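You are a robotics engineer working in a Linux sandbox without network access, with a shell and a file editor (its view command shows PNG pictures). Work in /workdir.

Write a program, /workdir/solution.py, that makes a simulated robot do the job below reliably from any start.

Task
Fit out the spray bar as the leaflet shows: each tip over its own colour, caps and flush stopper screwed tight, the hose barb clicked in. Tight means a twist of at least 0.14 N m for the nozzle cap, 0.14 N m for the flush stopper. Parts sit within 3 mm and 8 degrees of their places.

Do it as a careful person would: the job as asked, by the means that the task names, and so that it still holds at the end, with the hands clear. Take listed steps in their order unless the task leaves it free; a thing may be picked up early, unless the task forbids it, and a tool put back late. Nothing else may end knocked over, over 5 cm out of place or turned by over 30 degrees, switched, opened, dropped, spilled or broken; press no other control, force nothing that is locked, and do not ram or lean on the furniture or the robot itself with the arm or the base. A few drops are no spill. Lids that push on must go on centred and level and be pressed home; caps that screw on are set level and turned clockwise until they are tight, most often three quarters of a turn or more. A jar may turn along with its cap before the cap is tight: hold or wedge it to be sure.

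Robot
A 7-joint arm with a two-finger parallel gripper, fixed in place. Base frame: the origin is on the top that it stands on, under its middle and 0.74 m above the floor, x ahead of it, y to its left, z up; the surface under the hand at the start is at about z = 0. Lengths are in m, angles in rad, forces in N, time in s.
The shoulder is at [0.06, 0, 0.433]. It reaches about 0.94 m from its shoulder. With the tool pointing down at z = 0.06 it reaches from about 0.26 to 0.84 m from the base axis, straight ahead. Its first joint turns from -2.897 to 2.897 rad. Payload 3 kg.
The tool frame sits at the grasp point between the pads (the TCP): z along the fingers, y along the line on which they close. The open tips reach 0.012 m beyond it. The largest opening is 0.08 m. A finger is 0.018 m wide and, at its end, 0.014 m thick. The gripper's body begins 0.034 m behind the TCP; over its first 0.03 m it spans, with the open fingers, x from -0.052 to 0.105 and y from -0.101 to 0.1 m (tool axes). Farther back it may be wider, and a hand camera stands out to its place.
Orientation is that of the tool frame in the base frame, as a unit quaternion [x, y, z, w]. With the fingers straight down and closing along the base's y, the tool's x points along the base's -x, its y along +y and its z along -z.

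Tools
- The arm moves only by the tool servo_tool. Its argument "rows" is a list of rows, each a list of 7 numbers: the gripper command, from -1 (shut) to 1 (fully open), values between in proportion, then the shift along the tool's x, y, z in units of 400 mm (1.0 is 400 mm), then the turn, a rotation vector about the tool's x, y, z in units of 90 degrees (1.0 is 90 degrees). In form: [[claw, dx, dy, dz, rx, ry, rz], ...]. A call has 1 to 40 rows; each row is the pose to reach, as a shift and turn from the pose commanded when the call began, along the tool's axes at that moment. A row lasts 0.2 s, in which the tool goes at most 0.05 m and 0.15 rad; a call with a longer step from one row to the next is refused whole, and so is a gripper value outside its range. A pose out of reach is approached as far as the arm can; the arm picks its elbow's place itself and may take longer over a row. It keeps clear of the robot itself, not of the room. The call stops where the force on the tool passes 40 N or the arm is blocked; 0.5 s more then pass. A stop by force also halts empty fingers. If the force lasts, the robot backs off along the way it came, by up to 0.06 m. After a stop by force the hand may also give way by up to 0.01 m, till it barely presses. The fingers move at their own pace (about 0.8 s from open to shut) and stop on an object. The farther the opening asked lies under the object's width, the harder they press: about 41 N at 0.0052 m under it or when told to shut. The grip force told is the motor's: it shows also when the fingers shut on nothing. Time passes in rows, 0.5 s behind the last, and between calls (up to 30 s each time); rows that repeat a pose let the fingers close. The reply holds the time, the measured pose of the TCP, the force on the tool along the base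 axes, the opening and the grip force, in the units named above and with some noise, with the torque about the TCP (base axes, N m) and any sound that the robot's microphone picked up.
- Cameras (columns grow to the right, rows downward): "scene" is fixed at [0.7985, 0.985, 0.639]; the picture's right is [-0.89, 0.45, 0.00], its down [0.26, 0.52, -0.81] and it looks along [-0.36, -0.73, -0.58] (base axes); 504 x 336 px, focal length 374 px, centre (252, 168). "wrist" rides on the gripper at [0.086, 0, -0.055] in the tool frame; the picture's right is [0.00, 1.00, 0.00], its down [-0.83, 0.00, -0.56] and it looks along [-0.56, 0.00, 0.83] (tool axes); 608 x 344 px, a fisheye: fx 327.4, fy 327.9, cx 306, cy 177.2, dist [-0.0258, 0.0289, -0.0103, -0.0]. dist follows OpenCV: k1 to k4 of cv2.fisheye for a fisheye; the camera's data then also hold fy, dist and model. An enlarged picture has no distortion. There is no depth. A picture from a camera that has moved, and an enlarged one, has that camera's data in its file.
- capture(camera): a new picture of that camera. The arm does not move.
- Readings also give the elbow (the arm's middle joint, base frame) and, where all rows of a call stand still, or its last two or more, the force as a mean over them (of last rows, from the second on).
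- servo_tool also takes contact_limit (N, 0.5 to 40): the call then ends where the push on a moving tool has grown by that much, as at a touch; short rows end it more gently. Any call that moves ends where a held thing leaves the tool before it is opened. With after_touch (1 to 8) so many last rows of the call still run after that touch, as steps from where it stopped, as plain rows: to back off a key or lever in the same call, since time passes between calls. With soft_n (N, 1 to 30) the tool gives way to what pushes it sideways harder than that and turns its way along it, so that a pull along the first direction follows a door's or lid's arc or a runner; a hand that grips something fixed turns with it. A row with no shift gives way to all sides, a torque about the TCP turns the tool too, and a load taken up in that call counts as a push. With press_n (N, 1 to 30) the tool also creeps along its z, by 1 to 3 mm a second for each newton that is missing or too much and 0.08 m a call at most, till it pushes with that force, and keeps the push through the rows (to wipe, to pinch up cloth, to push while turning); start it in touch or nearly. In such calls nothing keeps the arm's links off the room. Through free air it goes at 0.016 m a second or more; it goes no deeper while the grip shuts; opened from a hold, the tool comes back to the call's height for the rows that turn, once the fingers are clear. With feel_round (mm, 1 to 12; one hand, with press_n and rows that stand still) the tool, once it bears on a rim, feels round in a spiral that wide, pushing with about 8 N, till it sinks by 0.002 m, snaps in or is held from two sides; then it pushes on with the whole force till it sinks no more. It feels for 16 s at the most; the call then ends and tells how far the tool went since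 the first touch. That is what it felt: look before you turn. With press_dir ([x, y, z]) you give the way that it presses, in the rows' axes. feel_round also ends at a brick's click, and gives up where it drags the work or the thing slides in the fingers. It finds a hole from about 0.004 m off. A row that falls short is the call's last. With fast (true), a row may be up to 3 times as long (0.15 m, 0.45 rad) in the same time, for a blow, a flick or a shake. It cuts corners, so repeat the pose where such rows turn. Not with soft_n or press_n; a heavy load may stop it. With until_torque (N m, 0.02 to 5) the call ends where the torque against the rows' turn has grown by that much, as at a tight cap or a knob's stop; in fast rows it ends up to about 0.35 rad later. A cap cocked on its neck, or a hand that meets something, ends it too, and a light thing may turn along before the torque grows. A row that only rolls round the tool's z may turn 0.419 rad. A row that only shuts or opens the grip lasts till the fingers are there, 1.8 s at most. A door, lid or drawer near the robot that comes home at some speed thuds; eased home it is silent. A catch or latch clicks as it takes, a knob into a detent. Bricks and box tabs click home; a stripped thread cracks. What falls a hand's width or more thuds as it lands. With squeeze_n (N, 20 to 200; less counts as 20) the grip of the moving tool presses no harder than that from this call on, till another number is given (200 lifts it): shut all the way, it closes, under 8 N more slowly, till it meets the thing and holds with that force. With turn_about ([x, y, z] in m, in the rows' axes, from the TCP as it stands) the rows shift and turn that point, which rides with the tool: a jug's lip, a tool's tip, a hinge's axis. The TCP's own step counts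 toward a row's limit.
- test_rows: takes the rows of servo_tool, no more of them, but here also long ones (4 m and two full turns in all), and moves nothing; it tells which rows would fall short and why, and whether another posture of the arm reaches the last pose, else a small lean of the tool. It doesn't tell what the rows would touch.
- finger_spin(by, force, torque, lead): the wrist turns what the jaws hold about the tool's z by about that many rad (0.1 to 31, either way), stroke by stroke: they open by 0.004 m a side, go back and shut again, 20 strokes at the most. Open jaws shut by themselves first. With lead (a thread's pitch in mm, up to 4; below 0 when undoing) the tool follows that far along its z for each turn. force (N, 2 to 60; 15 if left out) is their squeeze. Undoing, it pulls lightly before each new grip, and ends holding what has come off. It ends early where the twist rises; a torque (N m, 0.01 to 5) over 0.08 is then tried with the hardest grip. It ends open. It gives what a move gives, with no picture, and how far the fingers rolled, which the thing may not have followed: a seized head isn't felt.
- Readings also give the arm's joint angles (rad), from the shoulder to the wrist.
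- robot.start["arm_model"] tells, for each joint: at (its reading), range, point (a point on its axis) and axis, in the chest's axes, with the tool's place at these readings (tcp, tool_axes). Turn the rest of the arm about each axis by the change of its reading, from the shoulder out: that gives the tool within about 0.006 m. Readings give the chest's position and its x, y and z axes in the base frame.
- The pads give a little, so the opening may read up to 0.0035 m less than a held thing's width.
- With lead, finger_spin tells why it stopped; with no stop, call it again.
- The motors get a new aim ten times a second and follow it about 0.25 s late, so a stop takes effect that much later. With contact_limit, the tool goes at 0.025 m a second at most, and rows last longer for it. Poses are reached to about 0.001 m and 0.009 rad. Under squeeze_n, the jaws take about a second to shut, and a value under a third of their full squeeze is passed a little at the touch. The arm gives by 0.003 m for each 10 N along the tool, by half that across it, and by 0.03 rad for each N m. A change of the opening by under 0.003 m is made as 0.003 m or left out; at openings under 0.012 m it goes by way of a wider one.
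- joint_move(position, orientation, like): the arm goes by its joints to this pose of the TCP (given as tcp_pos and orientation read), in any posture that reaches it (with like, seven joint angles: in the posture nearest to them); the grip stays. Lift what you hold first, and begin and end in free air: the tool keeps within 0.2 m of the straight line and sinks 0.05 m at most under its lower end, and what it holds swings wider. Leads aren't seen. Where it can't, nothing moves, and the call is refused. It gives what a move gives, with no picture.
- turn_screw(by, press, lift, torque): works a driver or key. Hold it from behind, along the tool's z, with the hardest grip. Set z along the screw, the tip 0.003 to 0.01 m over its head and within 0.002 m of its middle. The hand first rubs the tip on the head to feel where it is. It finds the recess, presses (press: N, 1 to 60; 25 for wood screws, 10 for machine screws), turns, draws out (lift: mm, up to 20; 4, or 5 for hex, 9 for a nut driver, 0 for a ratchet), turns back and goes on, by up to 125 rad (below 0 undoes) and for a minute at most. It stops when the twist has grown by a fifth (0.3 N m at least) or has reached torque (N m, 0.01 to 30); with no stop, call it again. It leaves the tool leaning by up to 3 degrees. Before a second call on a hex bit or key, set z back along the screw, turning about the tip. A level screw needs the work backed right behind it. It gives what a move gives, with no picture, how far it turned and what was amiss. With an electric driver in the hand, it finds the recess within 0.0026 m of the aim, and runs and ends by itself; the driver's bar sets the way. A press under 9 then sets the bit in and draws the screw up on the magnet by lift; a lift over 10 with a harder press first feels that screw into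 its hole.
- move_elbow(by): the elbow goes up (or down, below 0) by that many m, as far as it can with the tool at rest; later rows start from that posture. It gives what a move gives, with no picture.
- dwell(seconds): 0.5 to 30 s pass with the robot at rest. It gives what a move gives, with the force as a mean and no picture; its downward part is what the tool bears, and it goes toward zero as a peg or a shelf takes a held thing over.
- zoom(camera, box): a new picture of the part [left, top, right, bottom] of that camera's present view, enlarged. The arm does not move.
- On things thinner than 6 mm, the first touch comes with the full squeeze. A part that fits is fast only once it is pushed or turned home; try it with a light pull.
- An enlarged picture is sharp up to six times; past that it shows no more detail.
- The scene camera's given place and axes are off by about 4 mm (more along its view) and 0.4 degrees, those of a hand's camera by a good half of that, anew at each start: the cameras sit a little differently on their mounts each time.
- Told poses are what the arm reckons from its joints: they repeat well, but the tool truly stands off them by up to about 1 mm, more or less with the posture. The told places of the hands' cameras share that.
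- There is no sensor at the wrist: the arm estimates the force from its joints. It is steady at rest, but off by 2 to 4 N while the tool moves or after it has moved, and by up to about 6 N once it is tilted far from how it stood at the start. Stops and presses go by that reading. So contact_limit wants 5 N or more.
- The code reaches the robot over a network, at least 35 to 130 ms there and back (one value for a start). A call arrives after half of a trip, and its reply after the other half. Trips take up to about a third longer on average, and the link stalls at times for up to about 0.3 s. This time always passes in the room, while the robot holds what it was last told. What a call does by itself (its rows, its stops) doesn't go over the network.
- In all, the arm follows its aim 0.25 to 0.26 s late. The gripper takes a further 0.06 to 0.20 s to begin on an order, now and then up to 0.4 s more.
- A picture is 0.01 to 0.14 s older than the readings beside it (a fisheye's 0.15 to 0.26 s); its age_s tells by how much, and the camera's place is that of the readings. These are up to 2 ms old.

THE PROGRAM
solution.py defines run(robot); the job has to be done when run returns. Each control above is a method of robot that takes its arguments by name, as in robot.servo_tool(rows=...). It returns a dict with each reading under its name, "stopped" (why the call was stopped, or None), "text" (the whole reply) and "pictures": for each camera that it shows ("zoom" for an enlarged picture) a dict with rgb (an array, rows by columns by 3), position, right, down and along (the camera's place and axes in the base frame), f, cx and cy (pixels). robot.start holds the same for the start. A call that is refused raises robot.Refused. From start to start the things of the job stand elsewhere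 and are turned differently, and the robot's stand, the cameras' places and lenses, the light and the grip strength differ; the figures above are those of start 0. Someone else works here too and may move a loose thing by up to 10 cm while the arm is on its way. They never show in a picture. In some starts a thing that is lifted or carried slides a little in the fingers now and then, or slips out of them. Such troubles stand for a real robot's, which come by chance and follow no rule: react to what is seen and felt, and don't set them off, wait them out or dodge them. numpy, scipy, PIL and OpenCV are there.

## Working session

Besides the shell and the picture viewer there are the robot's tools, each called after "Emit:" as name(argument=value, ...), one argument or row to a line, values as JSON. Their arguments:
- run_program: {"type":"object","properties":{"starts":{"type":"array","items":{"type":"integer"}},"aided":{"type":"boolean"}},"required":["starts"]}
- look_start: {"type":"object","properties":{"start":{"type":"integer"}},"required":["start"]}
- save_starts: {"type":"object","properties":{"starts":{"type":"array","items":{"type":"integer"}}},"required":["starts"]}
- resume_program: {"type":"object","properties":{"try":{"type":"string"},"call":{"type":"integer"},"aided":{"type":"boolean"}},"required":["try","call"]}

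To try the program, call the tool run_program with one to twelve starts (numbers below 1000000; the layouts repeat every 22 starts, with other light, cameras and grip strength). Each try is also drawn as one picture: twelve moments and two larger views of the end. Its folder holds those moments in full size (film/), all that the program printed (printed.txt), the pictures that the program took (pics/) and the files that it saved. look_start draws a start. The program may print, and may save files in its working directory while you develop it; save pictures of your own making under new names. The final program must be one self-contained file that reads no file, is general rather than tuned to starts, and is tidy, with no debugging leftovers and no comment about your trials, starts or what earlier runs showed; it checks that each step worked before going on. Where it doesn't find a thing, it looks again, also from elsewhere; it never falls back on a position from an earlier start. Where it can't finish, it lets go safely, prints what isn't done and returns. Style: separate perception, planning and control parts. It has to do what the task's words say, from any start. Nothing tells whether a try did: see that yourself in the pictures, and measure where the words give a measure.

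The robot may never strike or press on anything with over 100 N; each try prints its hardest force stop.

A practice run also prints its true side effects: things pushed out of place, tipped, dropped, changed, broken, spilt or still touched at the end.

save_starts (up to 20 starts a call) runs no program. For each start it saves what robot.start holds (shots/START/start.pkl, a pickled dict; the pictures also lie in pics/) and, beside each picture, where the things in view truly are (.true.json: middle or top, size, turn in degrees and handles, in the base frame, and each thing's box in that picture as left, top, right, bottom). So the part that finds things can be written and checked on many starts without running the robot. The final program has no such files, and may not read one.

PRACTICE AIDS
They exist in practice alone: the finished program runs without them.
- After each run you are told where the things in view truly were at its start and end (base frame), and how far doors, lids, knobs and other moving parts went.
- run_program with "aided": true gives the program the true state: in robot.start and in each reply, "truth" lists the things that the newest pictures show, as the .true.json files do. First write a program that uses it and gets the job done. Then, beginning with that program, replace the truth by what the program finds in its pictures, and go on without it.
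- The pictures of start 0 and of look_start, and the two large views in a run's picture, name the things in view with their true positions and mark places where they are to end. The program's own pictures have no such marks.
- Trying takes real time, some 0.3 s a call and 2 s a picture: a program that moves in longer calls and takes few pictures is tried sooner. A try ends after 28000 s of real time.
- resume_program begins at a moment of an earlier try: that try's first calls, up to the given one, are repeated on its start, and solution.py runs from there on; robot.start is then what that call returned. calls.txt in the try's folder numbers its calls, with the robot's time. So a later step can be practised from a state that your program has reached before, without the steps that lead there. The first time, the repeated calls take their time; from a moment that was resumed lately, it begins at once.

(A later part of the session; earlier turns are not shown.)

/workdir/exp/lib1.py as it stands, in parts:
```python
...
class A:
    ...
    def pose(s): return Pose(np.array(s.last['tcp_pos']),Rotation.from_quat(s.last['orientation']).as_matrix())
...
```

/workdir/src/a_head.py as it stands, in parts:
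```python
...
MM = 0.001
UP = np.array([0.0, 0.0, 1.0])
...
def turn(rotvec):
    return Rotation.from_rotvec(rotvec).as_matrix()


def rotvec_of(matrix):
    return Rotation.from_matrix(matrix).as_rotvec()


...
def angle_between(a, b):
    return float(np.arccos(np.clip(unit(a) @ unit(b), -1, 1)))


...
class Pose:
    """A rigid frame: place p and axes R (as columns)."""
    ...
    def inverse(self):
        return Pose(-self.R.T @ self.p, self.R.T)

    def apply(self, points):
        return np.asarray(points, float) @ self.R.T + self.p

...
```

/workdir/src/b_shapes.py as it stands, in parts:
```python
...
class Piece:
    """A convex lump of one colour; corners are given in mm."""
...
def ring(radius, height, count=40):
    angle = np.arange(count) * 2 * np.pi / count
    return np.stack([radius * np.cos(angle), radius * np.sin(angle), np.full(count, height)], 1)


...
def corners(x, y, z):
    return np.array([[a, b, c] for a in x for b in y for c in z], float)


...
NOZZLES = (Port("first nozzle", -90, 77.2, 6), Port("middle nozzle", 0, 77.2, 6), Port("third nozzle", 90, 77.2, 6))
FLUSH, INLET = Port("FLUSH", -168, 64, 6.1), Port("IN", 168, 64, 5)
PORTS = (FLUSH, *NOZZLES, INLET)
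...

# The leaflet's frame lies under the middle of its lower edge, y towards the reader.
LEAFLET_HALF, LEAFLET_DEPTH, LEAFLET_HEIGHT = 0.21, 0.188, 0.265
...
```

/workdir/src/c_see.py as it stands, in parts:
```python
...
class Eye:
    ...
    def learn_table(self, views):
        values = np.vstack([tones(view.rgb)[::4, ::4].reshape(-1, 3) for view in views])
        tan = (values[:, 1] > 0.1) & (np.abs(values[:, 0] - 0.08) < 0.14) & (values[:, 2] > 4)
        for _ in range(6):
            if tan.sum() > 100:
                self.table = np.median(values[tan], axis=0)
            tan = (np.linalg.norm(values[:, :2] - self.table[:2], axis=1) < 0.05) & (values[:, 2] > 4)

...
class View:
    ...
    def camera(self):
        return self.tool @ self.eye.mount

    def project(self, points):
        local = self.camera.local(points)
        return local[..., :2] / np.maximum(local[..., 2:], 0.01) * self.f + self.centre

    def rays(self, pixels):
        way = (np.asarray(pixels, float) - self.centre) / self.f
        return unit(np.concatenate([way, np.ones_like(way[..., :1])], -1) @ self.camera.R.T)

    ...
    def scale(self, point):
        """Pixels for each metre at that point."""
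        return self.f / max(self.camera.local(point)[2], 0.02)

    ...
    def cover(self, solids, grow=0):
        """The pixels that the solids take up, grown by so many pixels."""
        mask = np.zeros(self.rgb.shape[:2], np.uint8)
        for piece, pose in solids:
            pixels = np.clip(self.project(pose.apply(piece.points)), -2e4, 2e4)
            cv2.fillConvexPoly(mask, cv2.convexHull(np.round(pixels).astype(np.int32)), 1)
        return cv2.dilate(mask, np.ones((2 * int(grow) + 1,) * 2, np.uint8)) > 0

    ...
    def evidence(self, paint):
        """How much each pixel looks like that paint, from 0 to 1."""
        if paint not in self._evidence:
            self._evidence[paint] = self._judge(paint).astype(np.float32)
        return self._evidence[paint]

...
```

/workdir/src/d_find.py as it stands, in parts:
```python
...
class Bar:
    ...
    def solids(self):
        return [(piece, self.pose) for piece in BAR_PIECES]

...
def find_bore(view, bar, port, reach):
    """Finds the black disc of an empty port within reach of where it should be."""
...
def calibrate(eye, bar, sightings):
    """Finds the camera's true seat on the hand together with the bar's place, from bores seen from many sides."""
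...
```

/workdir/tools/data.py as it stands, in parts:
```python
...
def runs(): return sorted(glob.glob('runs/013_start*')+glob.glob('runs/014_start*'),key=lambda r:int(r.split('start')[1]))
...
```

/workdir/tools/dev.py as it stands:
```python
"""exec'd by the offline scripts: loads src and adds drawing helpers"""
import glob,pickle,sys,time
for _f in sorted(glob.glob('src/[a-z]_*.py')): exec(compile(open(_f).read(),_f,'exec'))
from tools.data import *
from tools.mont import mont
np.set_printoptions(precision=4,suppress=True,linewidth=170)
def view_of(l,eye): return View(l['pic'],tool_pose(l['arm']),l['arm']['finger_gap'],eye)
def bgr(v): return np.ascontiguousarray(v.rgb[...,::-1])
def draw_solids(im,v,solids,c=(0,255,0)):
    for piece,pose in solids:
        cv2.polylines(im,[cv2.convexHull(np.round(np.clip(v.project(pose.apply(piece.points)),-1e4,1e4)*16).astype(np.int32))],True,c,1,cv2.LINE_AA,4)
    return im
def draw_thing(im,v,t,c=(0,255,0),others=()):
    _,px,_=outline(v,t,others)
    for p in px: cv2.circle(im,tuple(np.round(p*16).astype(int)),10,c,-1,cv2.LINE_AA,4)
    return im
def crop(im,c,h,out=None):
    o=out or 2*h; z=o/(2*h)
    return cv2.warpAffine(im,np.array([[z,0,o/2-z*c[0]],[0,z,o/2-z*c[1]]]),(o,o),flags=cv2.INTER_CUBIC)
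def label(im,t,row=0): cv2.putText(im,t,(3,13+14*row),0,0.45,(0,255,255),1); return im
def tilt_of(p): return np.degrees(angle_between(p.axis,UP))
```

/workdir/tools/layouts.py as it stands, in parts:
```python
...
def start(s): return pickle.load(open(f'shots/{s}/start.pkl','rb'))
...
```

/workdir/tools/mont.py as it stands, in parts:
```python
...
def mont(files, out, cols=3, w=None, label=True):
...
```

View /tmp/m.png

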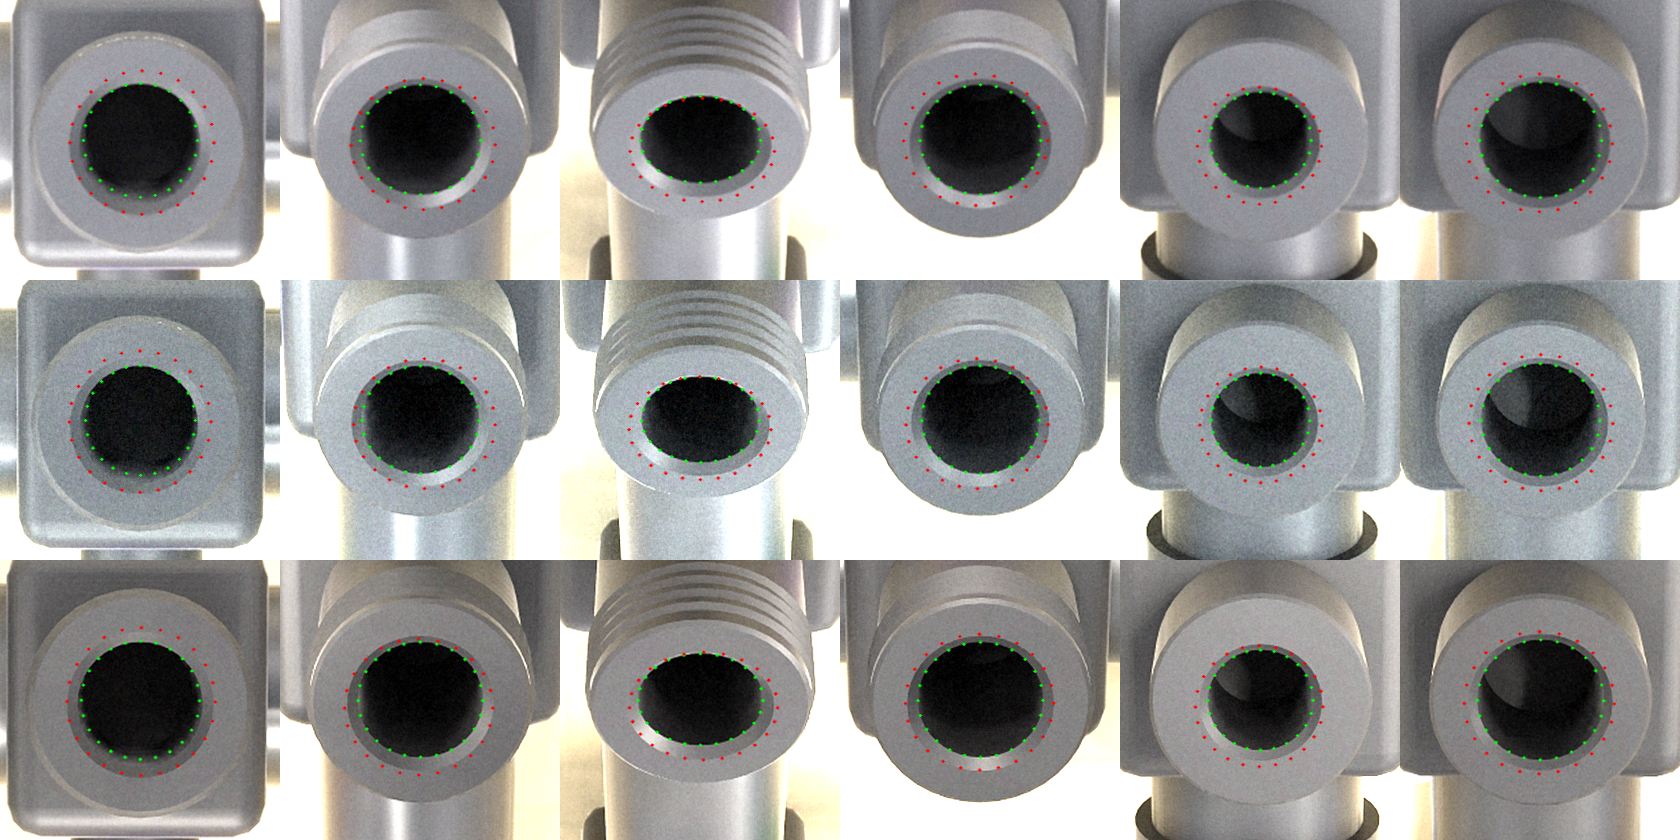

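```bash
cd /workdir && export PYTHONPATH=$PYTHONPATH:. && cat >> tools/dev.py <<'E'
CAL=pickle.load(open('/workdir/tools/calib.pkl','rb'))
def setup(r):
    L=log(r); eye=Eye(L[-1]['start']); eye.learn_table([view_of(l,eye) for l in L if l['tag']=='over'])
    c=CAL[r]; eye.mount=Pose(c[0],c[1]); return L,eye,Bar(Pose(c[2],c[3]),dict(zip(NOZZLES,('yellow','purple','green'))),{})
E
cp /tmp/calib.pkl tools/ && cat > /tmp/a.py <<'E'
exec(open('tools/dev.py').read())
r=runs()[0]; L,eye,bar=setup(r); ims=[]
S=[l for l in L if l['tag']=='survey']
for l,P,h in ((S[0],bar.pose.apply([-0.13,0,0.03]),110),(S[0],bar.pose.apply([0.13,0,0.03]),110),(S[1],bar.pose.apply([0.13,0,0.03]),110),(S[2],bar.pose.apply([-0.13,0,0.03]),110)):
    v=view_of(l,eye); c=v.project(P); z=600/(2*h)
    im=crop(np.clip(bgr(v)*1.5,0,255).astype(np.uint8),c,h,600); v.centre=(v.centre-c)*z+300; v.f*=z
    ims.append(draw_solids(im,v,bar.solids))
v=view_of(S[0],eye); ims.append(draw_solids(bgr(v),v,v.fingers)[:600,:600])
v=view_of(L[0],eye); ims.append(draw_solids(bgr(v),v,v.fingers)[:600,:600])
mont(ims,'/tmp/m.png',3)
L=pickle.load(open('runs/007_start0/log.pkl','rb')); print([(i,l['tag']) for i,l in enumerate(L)])
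L=pickle.load(open('runs/008_start0/log.pkl','rb')); print([(i,l['tag']) for i,l in enumerate(L)])
L=pickle.load(open('runs/006_start0/log.pkl','rb')); print([(i,l['tag'],l['arm']['finger_gap']) for i,l in enumerate(L)])
E
python3 /tmp/a.py
```

```text
[(0, 'hand'), (1, 'hand'), (2, 'hand'), (3, 'hand'), (4, 'portF'), (5, 'portF'), (6, 'portF'), (7, 'portF'), (8, 'portY'), (9, 'portY'), (10, 'portY'), (11, 'portY'), (12, 'portY'), (13, 'portP'), (14, 'portP'), (15, 'portP'), (16, 'portP'), (17, 'portP'), (18, 'portG'), (19, 'portG'), (20, 'portG'), (21, 'portG'), (22, 'portG'), (23, 'portI'), (24, 'portI'), (25, 'portI'), (26, 'portI'), (27, 'portI'), (28, 'seal'), (29, 'seal'), (30, 'seal'), (31, 'seal'), (32, 'stopper'), (33, 'stopper'), (34, 'stopper'), (35, 'stopper'), (36, 'barb'), (37, 'barb'), (38, 'barb'), (39, 'barb'), (40, 'cap'), (41, 'cap'), (42, 'cap'), (43, 'strainer'), (44, 'strainer'), (45, 'tip'), (46, 'tip')]
[(0, 'strainer held'), (1, 'strainer hover'), (2, 'strainer in'), (3, 'strainer done'), (4, 'seal held'), (5, 'seal hover'), (6, 'seal in'), (7, 'seal done'), (8, 'tip held'), (9, 'purple hover'), (10, 'purple in'), (11, 'purple done'), (12, 'cap held'), (13, 'cap hover'), (14, 'cap on')]
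[(0, 'portF', 0.08), (1, 'portF', 0.08), (2, 'portF', 0.08), (3, 'portF', 0.08), (4, 'portY', 0.08), (5, 'portY', 0.08), (6, 'portY', 0.08), (7, 'portY', 0.08), (8, 'portP', 0.08), (9, 'portP', 0.08), (10, 'portP', 0.08), (11, 'portP', 0.08), (12, 'portG', 0.08), (13, 'portG', 0.08), (14, 'portG', 0.08), (15, 'portG', 0.08), (16, 'portI', 0.08), (17, 'portI', 0.08), (18, 'portI', 0.08), (19, 'portI', 0.08), (20, 'seal', 0.08), (21, 'seal', 0.08), (22, 'seal', 0.08), (23, 'seal', 0.08), (24, 'stopper', 0.08), (25, 'stopper', 0.08), (26, 'stopper', 0.08), (27, 'stopper', 0.08), (28, 'barb', 0.08), (29, 'barb', 0.08), (30, 'barb', 0.08), (31, 'barb', 0.08), (32, 'cap', 0.08), (33, 'cap', 0.08), (34, 'cap', 0.08), (35, 'strainer', 0.08), (36, 'strainer', 0.08), (37, 'tip', 0.08), (38, 'tip', 0.08), (39, 'fingers', 0.08), (40, 'fingers', 0.0321), (41, 'fingers', 0.0181), (42, 'fingers', 0.0)]
```

View /tmp/m.png

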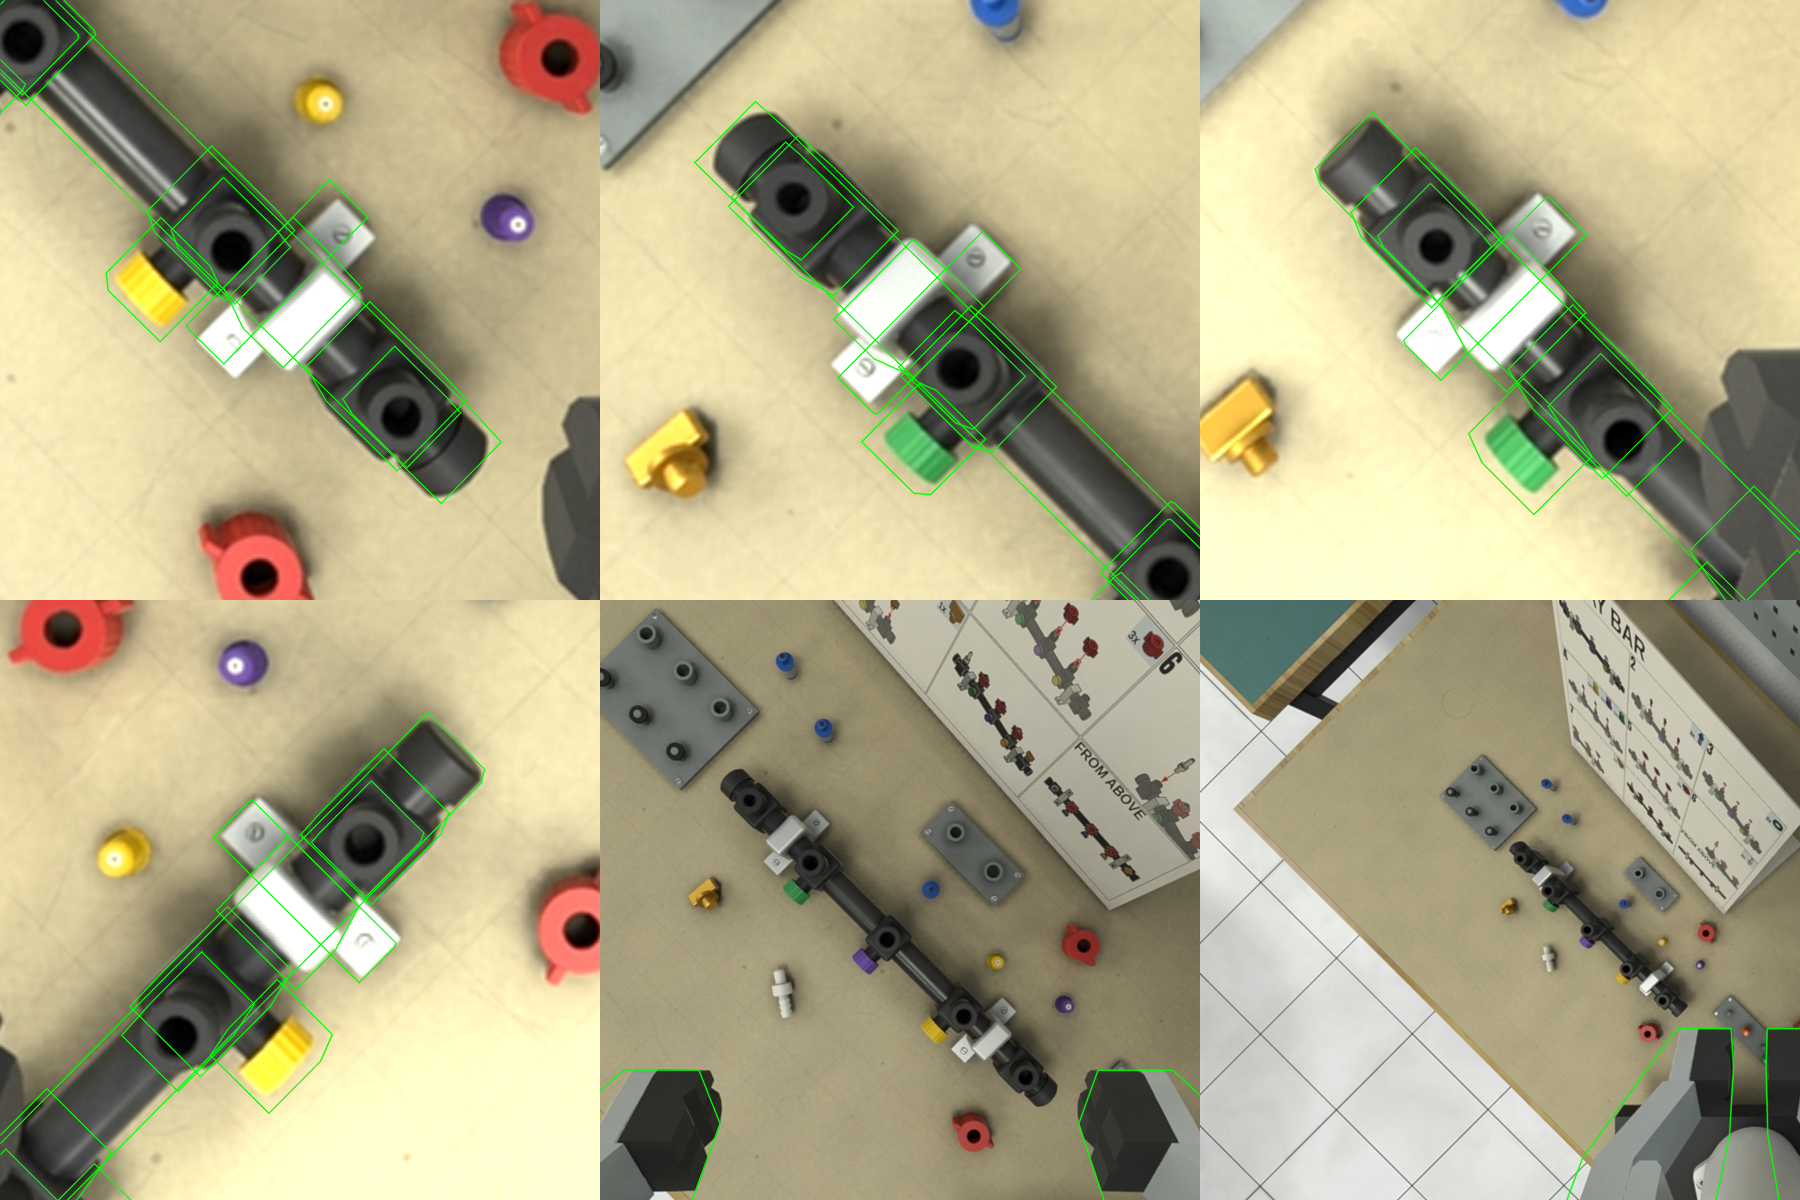

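```bash
cd /workdir && export PYTHONPATH=$PYTHONPATH:. && python3 - <<'E'
import re
s=open('src/b_shapes.py').read()
a=s.index("KNOB = "); b=s.index("# The leaflet's frame")
s=s[:a]+'''KNOB = np.array([0, 32, 34]) * MM


def rod(axis, middle, radius, ends):
    """A round lump that lies along one of the frame's axes."""
    points = np.vstack([ring(radius * 1.02, end, 12) @ turn(np.pi / 12 * UP) for end in ends])
    return Piece(np.roll(points, axis + 1, axis=1) + middle, None)


def block(x, y, z):
    return Piece(corners(x, y, z), None)


# The bar's frame lies on the table under the middle nozzle, x towards IN, y towards the knobs.
BAR = ([rod(0, (0, 0, 34), 12.5, (-190, 190))]
       + [rod(0, (0, 0, 34), 14.5, ends) for ends in ((-203, -188), (188, 203))]
       + [block((p.along - 15, p.along + 15), (-17, 17), (17, 53)) for p in NOZZLES]
       + [block((p.along - 14, p.along + 14), (-15, 15), (19, 51)) for p in (FLUSH, INLET)]
       + [rod(2, (p.along, 0, 0), 11.5, (50, p.top)) for p in PORTS]
       + [rod(1, (p.along, 0, 34), radius, ends) for p in NOZZLES for radius, ends in ((8, (15, 27)), (12, (26, 38)))]
       + [block((x - 9, x + 9), (-19, 19), (0, 51)) for x in (-129, 129)]
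       + [block((x - 9, x + 9), (-37, 37), (0, 4)) for x in (-129, 129)])

'''+s[b:]
open('src/b_shapes.py','w').write(s)
s=open('src/d_find.py').read().replace('BAR_PIECES','BAR'); open('src/d_find.py','w').write(s)
E
cat >> tools/dev.py <<'E'
def zoomed(v,P,half,out=600,gain=1.5):
    import copy; v=copy.copy(v); c=v.project(P); h=half*v.scale(P); z=out/(2*h)
    im=crop(np.clip(bgr(v)*gain,0,255).astype(np.uint8),c,h,out); v.centre=(v.centre-c)*z+out/2; v.f*=z; v.frame=np.array([out,out]); return im,v
def start0():
    L=pickle.load(open('runs/007_start0/log.pkl','rb')); eye=Eye(pickle.load(open('shots/0/start.pkl','rb')))
    eye.learn_table([view_of(l,eye) for l in L[32:]])
    bar=Bar(Pose(np.array([0.435,0.2717,0]),turn(np.pi/4*UP)),{},{})
    P=dict(F=FLUSH,Y=NOZZLES[0],P=NOZZLES[1],G=NOZZLES[2],I=INLET)
    S=[find_bore(view_of(l,eye),bar,P[l['tag'][4]],0.006) for l in L if l['tag'].startswith('port')]
    S=[s for s in S if s and angle_between(s.view.camera.R@s.place,-UP)>0.3]
    bar,res=calibrate(eye,bar,S); return L,eye,bar,res
E
cat > /tmp/a.py <<'E'
exec(open('tools/dev.py').read())
L,eye,bar,res=start0(); d=eye.told.inverse()@eye.mount; print(d.p,rotvec_of(d.R),bar.pose.p,len(res),np.round(res*[.2,.2,2],2).T)
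ims=[]
for i,l in enumerate(L):
    if l['tag'].startswith('port'):
        v=view_of(l,eye); t=np.degrees(angle_between(v.rays(v.frame/2),-UP))
        if t>38: ims.append(label(draw_solids(np.clip(bgr(v)*1.8,0,255).astype(np.uint8),v,bar.solids),'%d %.0f'%(i,t)))
print(len(ims)); mont(ims[:8],'/tmp/m.png',4,450)
E
python3 /tmp/a.py
```

```text
[0.0023 0.0006 0.0022] [-0.0037  0.0012 -0.0021] [0.435  0.2716 0.0003] 24 [[ 0.   -0.   -0.   -0.02  0.09  0.14  0.04  0.02  0.13 -0.06  0.1  -0.05 -0.12  0.    0.01 -0.1  -0.   -0.11  0.06 -0.08  0.22  0.03 -0.1  -0.18]
 [-0.02  0.13 -0.06  0.06  0.08 -0.03 -0.12 -0.24  0.01  0.21 -0.14 -0.12 -0.16  0.09  0.05 -0.06 -0.08 -0.02  0.09  0.33 -0.03  0.08  0.21 -0.19]
 [-0.34 -0.27 -0.05  1.25 -0.13 -0.12 -0.1  -0.17  1.08  0.08 -0.17 -0.06 -0.31  0.94  0.2   0.07  0.24 -0.11  1.08  1.29  1.06  1.39  1.34  2.59]]
0Traceback (most recent call last):
  File "/tmp/a.py", line 8, in <module>
    print(len(ims)); mont(ims[:8],'/tmp/m.png',4,450)
                     ~~~~^^^^^^^^^^^^^^^^^^^^^^^^^^^^
  File "/workdir/tools/mont.py", line 5, in mont
    H=max(i.shape[0] for i in ims); W=max(i.shape[1] for i in ims)
ValueError: max() iterable argument is empty
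```

View /tmp/m.png

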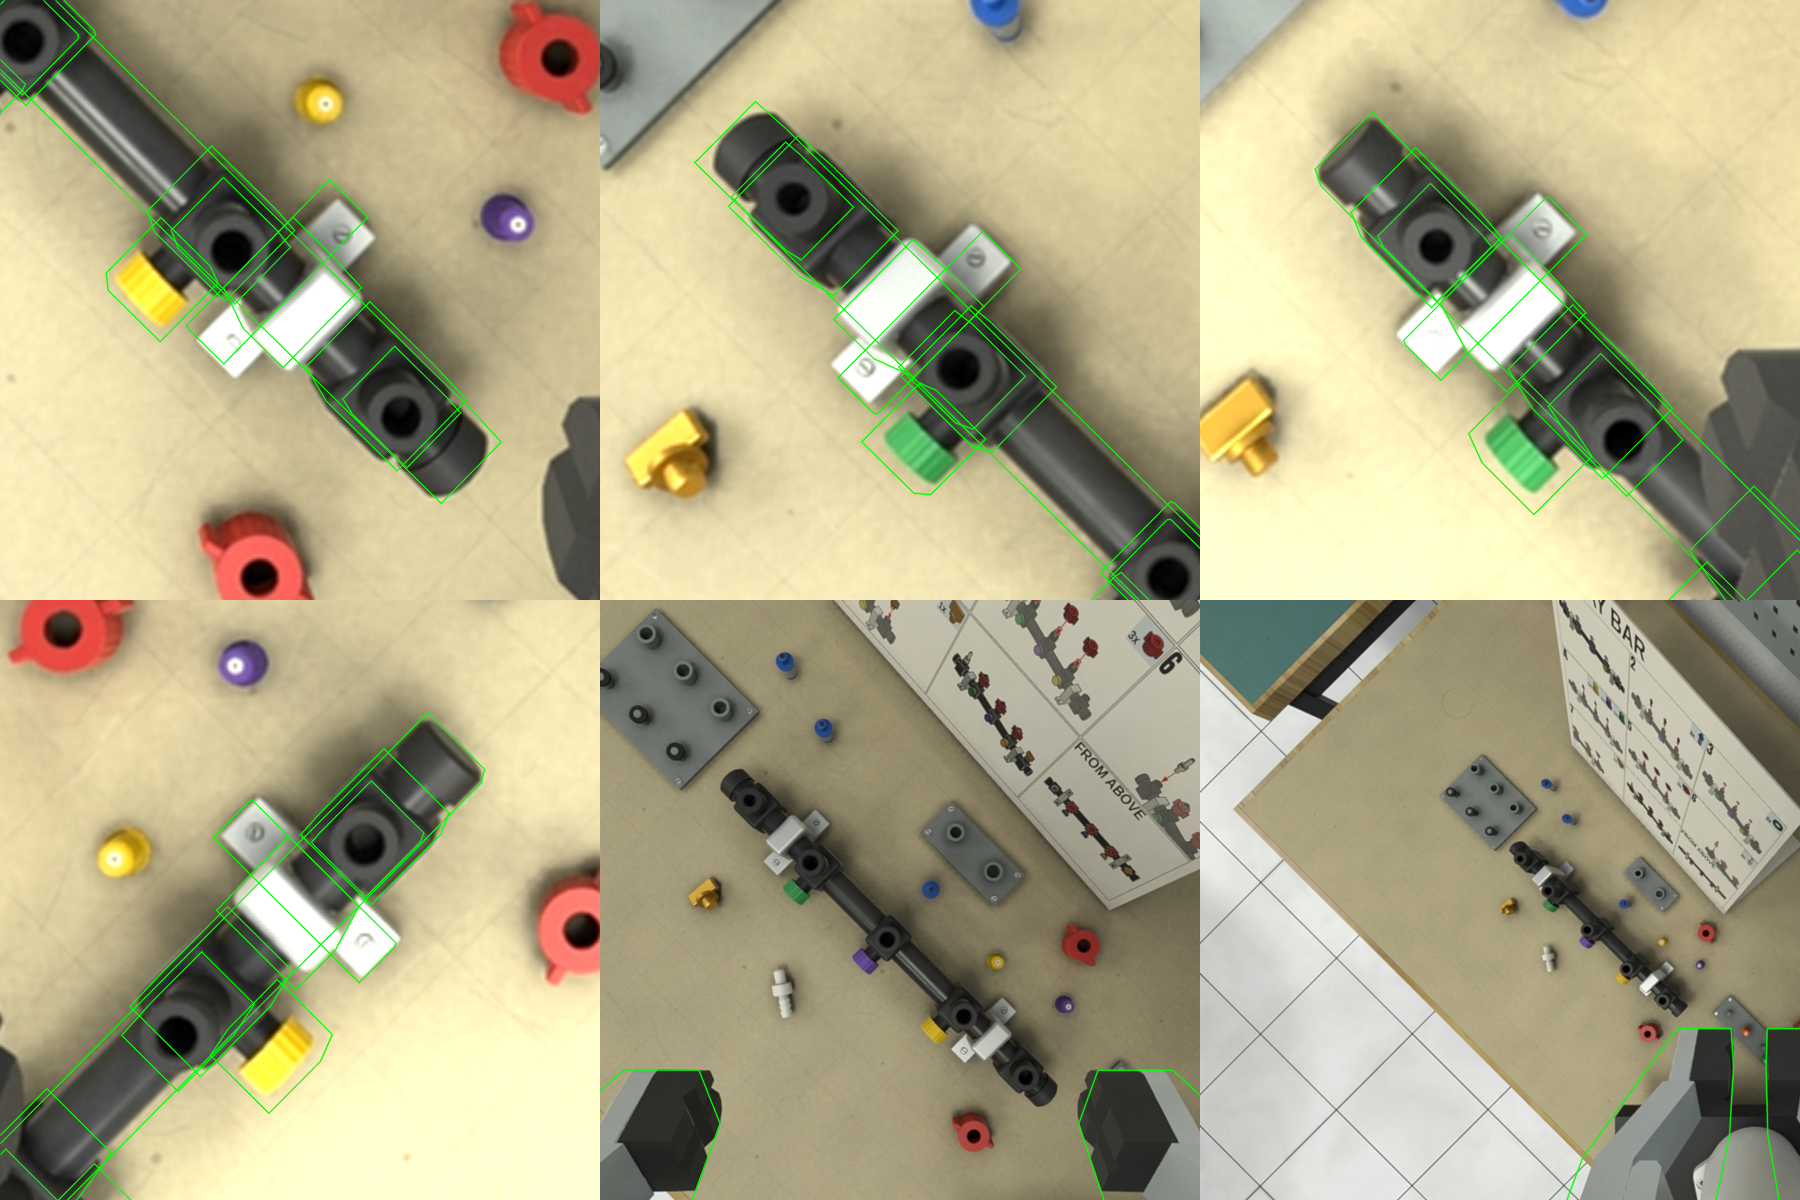

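```bash
cd /workdir && export PYTHONPATH=$PYTHONPATH:. && cat > /tmp/a.py <<'E'
exec(open('tools/dev.py').read())
def model(d):
    g=lambda k:d[k]
    return ([rod(0,(0,0,g('zc')),g('rt'),(-190,190))]+[rod(0,(0,0,g('zc')),g('re'),e) for e in((-g('e1'),-g('e0')),(g('e0'),g('e1')))]
     +[block((p.along-g('nx'),p.along+g('nx')),(-g('ny'),g('ny')),(g('nz0'),g('nz1'))) for p in NOZZLES]
     +[block((p.along-g('fx'),p.along+g('fx')),(-g('fy'),g('fy')),(g('fz0'),g('fz1'))) for p in(FLUSH,INLET)]
     +[rod(2,(p.along,0,0),11.5,(45,p.top)) for p in PORTS]
     +[rod(1,(p.along,0,g('kz')),r,e) for p in NOZZLES for r,e in((g('sr'),(12,g('k0')+1)),(g('kr'),(g('k0'),g('k1'))))]
     +[block((x-g('bx'),x+g('bx')),(-g('by'),g('by')),(0,g('bz'))) for x in(-g('b'),g('b'))]
     +[block((x-g('bx'),x+g('bx')),(-g('gy'),g('gy')),(0,g('gz'))) for x in(-g('b'),g('b'))])
d=dict(zc=34,rt=12.5,re=14.5,e0=188,e1=203,nx=15,ny=17,nz0=17,nz1=53,fx=14,fy=15,fz0=19,fz1=51,kz=34,sr=8,k0=26,k1=38,kr=12,bx=9,by=19,bz=51,b=129,gy=37,gz=4)
D=[]
for r in runs()[::3]:
    L,eye,bar=setup(r)
    for l in L:
        if l['tag'] in('survey','over') or l['tag'].startswith('port'):
            v=view_of(l,eye); near=v.cover(bar.solids,5*MM*v.scale(bar.pose.p))&~v.cover(v.fingers,25)
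            if near.sum()<500: continue
            vote=(1-2*v.evidence('table'))*near/(v.scale(bar.pose.p)*MM)**2
            D.append((v,bar.pose,vote))
def score(d):
    M=model(d); s=0
    for v,pose,vote in D:
        m=np.zeros(vote.shape,np.uint8)
        for p in M: cv2.fillConvexPoly(m,cv2.convexHull(np.round(16*np.clip(v.project(pose.apply(p.points)),-2e3,2e3)).astype(np.int32)),1,shift=4)
        s+=vote[m>0].sum()
    return s
best=score(d)
for step in(2,1,1,0.5):
    for k in d:
        for sg in(1,-1):
            while True:
                e=dict(d); e[k]+=sg*step; s=score(e)
                if s>best+1: best,d=s,e
                else: break
    print(best,d)
E
timeout 550 python3 /tmp/a.py
```

```text
472509.62342950347 {'zc': 30, 'rt': 10.5, 're': 12.5, 'e0': 190, 'e1': 203, 'nx': 11, 'ny': 15, 'nz0': 15, 'nz1': 55, 'fx': 12, 'fy': 15, 'fz0': 19, 'fz1': 49, 'kz': 32, 'sr': 8, 'k0': 24, 'k1': 38, 'kr': 12, 'bx': 9, 'by': 17, 'bz': 47, 'b': 129, 'gy': 37, 'gz': 8}
475182.46124299394 {'zc': 32, 'rt': 10.5, 're': 11.5, 'e0': 191, 'e1': 203, 'nx': 12, 'ny': 15, 'nz0': 15, 'nz1': 53, 'fx': 12, 'fy': 15, 'fz0': 18, 'fz1': 49, 'kz': 32, 'sr': 7, 'k0': 25, 'k1': 38, 'kr': 12, 'bx': 9, 'by': 17, 'bz': 47, 'b': 130, 'gy': 36, 'gz': 8}
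475222.15055010054 {'zc': 32, 'rt': 10.5, 're': 11.5, 'e0': 191, 'e1': 203, 'nx': 12, 'ny': 15, 'nz0': 15, 'nz1': 54, 'fx': 12, 'fy': 15, 'fz0': 18, 'fz1': 49, 'kz': 32, 'sr': 7, 'k0': 25, 'k1': 38, 'kr': 12, 'bx': 9, 'by': 17, 'bz': 48, 'b': 130, 'gy': 36, 'gz': 8}
476329.1685598131 {'zc': 32.5, 'rt': 10.5, 're': 12.0, 'e0': 191, 'e1': 202.5, 'nx': 12, 'ny': 15.5, 'nz0': 16.5, 'nz1': 53.0, 'fx': 12, 'fy': 15.5, 'fz0': 18, 'fz1': 48.5, 'kz': 32.5, 'sr': 7, 'k0': 25, 'k1': 37.5, 'kr': 12.5, 'bx': 9, 'by': 17, 'bz': 48, 'b': 130, 'gy': 35.5, 'gz': 8}
```

```bash
cd /workdir && export PYTHONPATH=$PYTHONPATH:. && python3 - <<'E'
s=open('src/b_shapes.py').read()
a=s.index("BAR = ("); b=s.index("# The leaflet's frame")
s=s[:a]+'''BAR = ([rod(0, (0, 0, 32.5), 11, (-195, 195))]
       + [rod(0, (0, 0, 32.5), 12.5, ends) for ends in ((-203, -190), (190, 203))]
       + [block((p.along - 14, p.along + 14), (-16, 16), (16.5, 52)) for p in NOZZLES]
       + [block((p.along - 13, p.along + 13), (-15.5, 15.5), (17.5, 49)) for p in (FLUSH, INLET)]
       + [rod(2, (p.along, 0, 0), 11.5, (48, p.top)) for p in PORTS]
       + [rod(1, (p.along, 0, 32.5), radius, ends) for p in NOZZLES for radius, ends in ((7.5, (15, 26)), (12.5, (25, 38)))]
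       + [block((x - 9, x + 9), (-17.5, 17.5), (0, 49)) for x in (-130, 130)]
       + [block((x - 9, x + 9), (-36, 36), (0, 6)) for x in (-130, 130)])

'''+s[b:]
s=s.replace("KNOB = np.array([0, 32, 34])","KNOB = np.array([0, 31.5, 32.5])")
open('src/b_shapes.py','w').write(s)
E
cat > /tmp/a.py <<'E'
exec(open('tools/dev.py').read())
L,eye,bar,res=start0(); ims=[]
L6=pickle.load(open('runs/006_start0/log.pkl','rb')); L8=pickle.load(open('runs/008_start0/log.pkl','rb'))
for l in L6[39:]+[L8[0],L8[12]]:
    v=view_of(l,eye); g=l['arm']['finger_gap']
    im,w=zoomed(v,v.tool.apply([0,g/2,0]),0.025,500,2.5); ims.append(label(draw_solids(im,w,w.fingers),str(g)))
mont(ims,'/tmp/m.png',3)
E
rm -f /tmp/m.png; python3 /tmp/a.py
```

```text
Traceback (most recent call last):
  File "/tmp/a.py", line 5, in <module>
    v=view_of(l,eye); g=l['arm']['finger_gap']
  File "<string>", line 7, in view_of
KeyError: 'pic'
```

View /tmp/m.png

```text
The path /tmp/m.png does not exist. Please provide a valid path.
```

```bash
cd /workdir && export PYTHONPATH=$PYTHONPATH:. && python3 -c "
import pickle
l=pickle.load(open('runs/006_start0/log.pkl','rb'))[39]; print(l.keys(), {k:(v if k!='rgb' else 0) for k,v in l.items() if k not in('arm','truth')})"; ls runs/006_start0 runs/006_start0/pics | tail -12
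```

```text
dict_keys(['stopped', 'text', '1.45 times; it has an f, cx and cy of its own', 'truth', 'pictures', 'tag', 'arm']) {'stopped': None, 'text': '1.45 times; it has an f, cx and cy of its own', '1.45 times; it has an f, cx and cy of its own': '', 'pictures': {'zoom': {'position': array([0.1207, 0.2051, 0.2169]), 'right': array([-0.2259,  0.9729, -0.0498]), 'down': array([0.8268, 0.2186, 0.5183]), 'along': array([ 0.5152,  0.0758, -0.8537]), 'f': 473.5, 'cx': 303.8, 'cy': 181.5, 'age_s': 0.225, 'rgb': array([[[121, 104,  80],
        [120, 104,  82],
        [120, 104,  80],
        ...,
        [212, 187, 147],
        [214, 189, 148],
        [214, 188, 147]],

       [[121, 105,  81],
        [121, 107,  82],
        [120, 105,  80],
        ...,
        [213, 187, 148],
        [213, 188, 148],
        [214, 188, 147]],

       [[121, 106,  81],
        [120, 106,  80],
        [120, 106,  81],
        ...,
        [213, 189, 149],
        [214, 189, 149],
        [213, 187, 148]],

       ...,

       [[105,  96,  87],
        [104,  95,  86],
        [104,  95,  85],
        ...,
        [121, 112, 102],
        [121, 112, 102],
        [123, 114, 103]],

       [[104,  96,  87],
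        [106,  97,  88],
        [105,  96,  87],
        ...,
        [120, 111, 101],
        [121, 112, 102],
        [120, 111, 101]],

       [[105,  96,  87],
        [108,  99,  90],
        [106,  96,  87],
        ...,
        [119, 110, 100],
        [122, 112, 102],
        [122, 111, 101]]], shape=(608, 608, 3), dtype=uint8)}}, 'tag': 'fingers'}
100_zoom.json
100_zoom.png
102_zoom.json
102_zoom.png
106_zoom.json
106_zoom.png
108_zoom.json
108_zoom.png
110_zoom.json
110_zoom.png
112_zoom.json
112_zoom.png
```

```bash
cd /workdir && export PYTHONPATH=$PYTHONPATH:. && sed -i "s/^for l in L6\[39:\]/for l in L6: l['pic']=l['pictures']['zoom']\nfor l in L6[39:]/" /tmp/a.py && python3 /tmp/a.py
```

```text
(no output)
```

View /tmp/m.png

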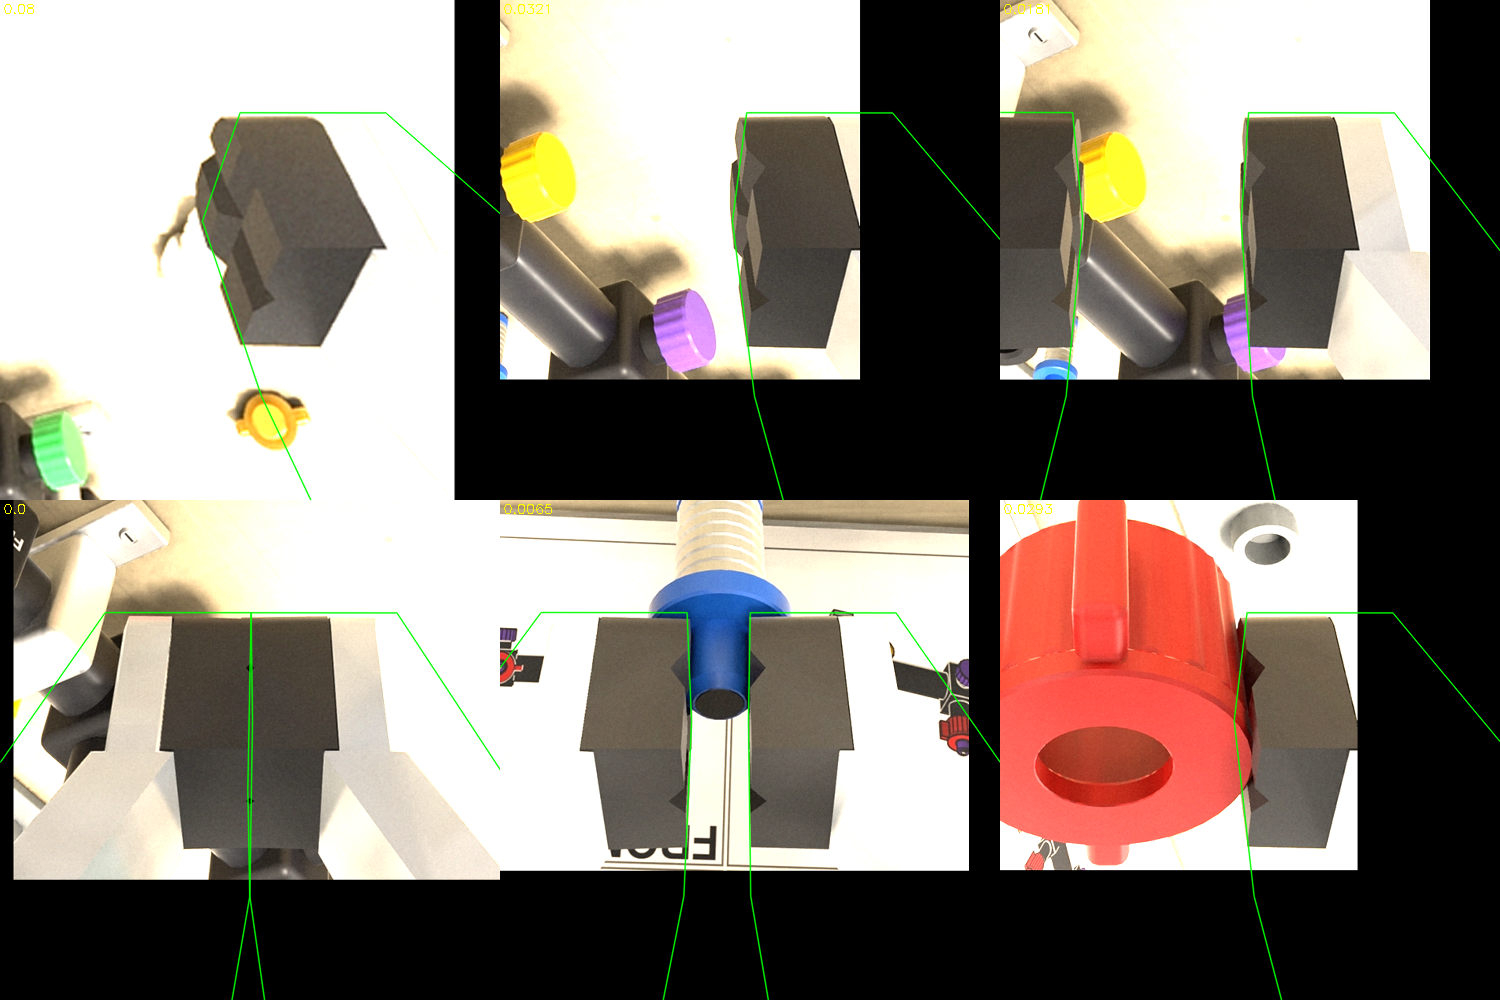

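```bash
cd /workdir && export PYTHONPATH=$PYTHONPATH:. && cat > /tmp/a.py <<'E'
exec(open('tools/dev.py').read())
L,eye,bar,res=start0(); ims=[]
L6=pickle.load(open('runs/006_start0/log.pkl','rb'))
for l in L6: l['pic']=l['pictures']['zoom']
v=view_of(L6[39],eye)
for s in(1,-1):
    im,w=zoomed(v,v.tool.apply([0,s*0.044,0]),0.016,700,2.5)
    # grid on the pad's plane
    for x in range(-12,13,3):
        for z in range(-12,13,3):
            q=w.project(w.tool.apply([x*MM,s*0.04,z*MM])); 
            if abs(x) in(9,0) or abs(z)in(9,12,0): cv2.circle(im,tuple(np.round(q).astype(int)),2,(0,255,0) if abs(x)<12 and abs(z)<12 else (0,0,255),-1)
            if abs(x)==9 and abs(z)==9: cv2.putText(im,'%d,%d'%(x,z),tuple(np.round(q).astype(int)),0,0.5,(255,0,0),1)
    ims.append(im)
mont(ims,'/tmp/m.png',2)
E
python3 /tmp/a.py
```

```text
(no output)
```

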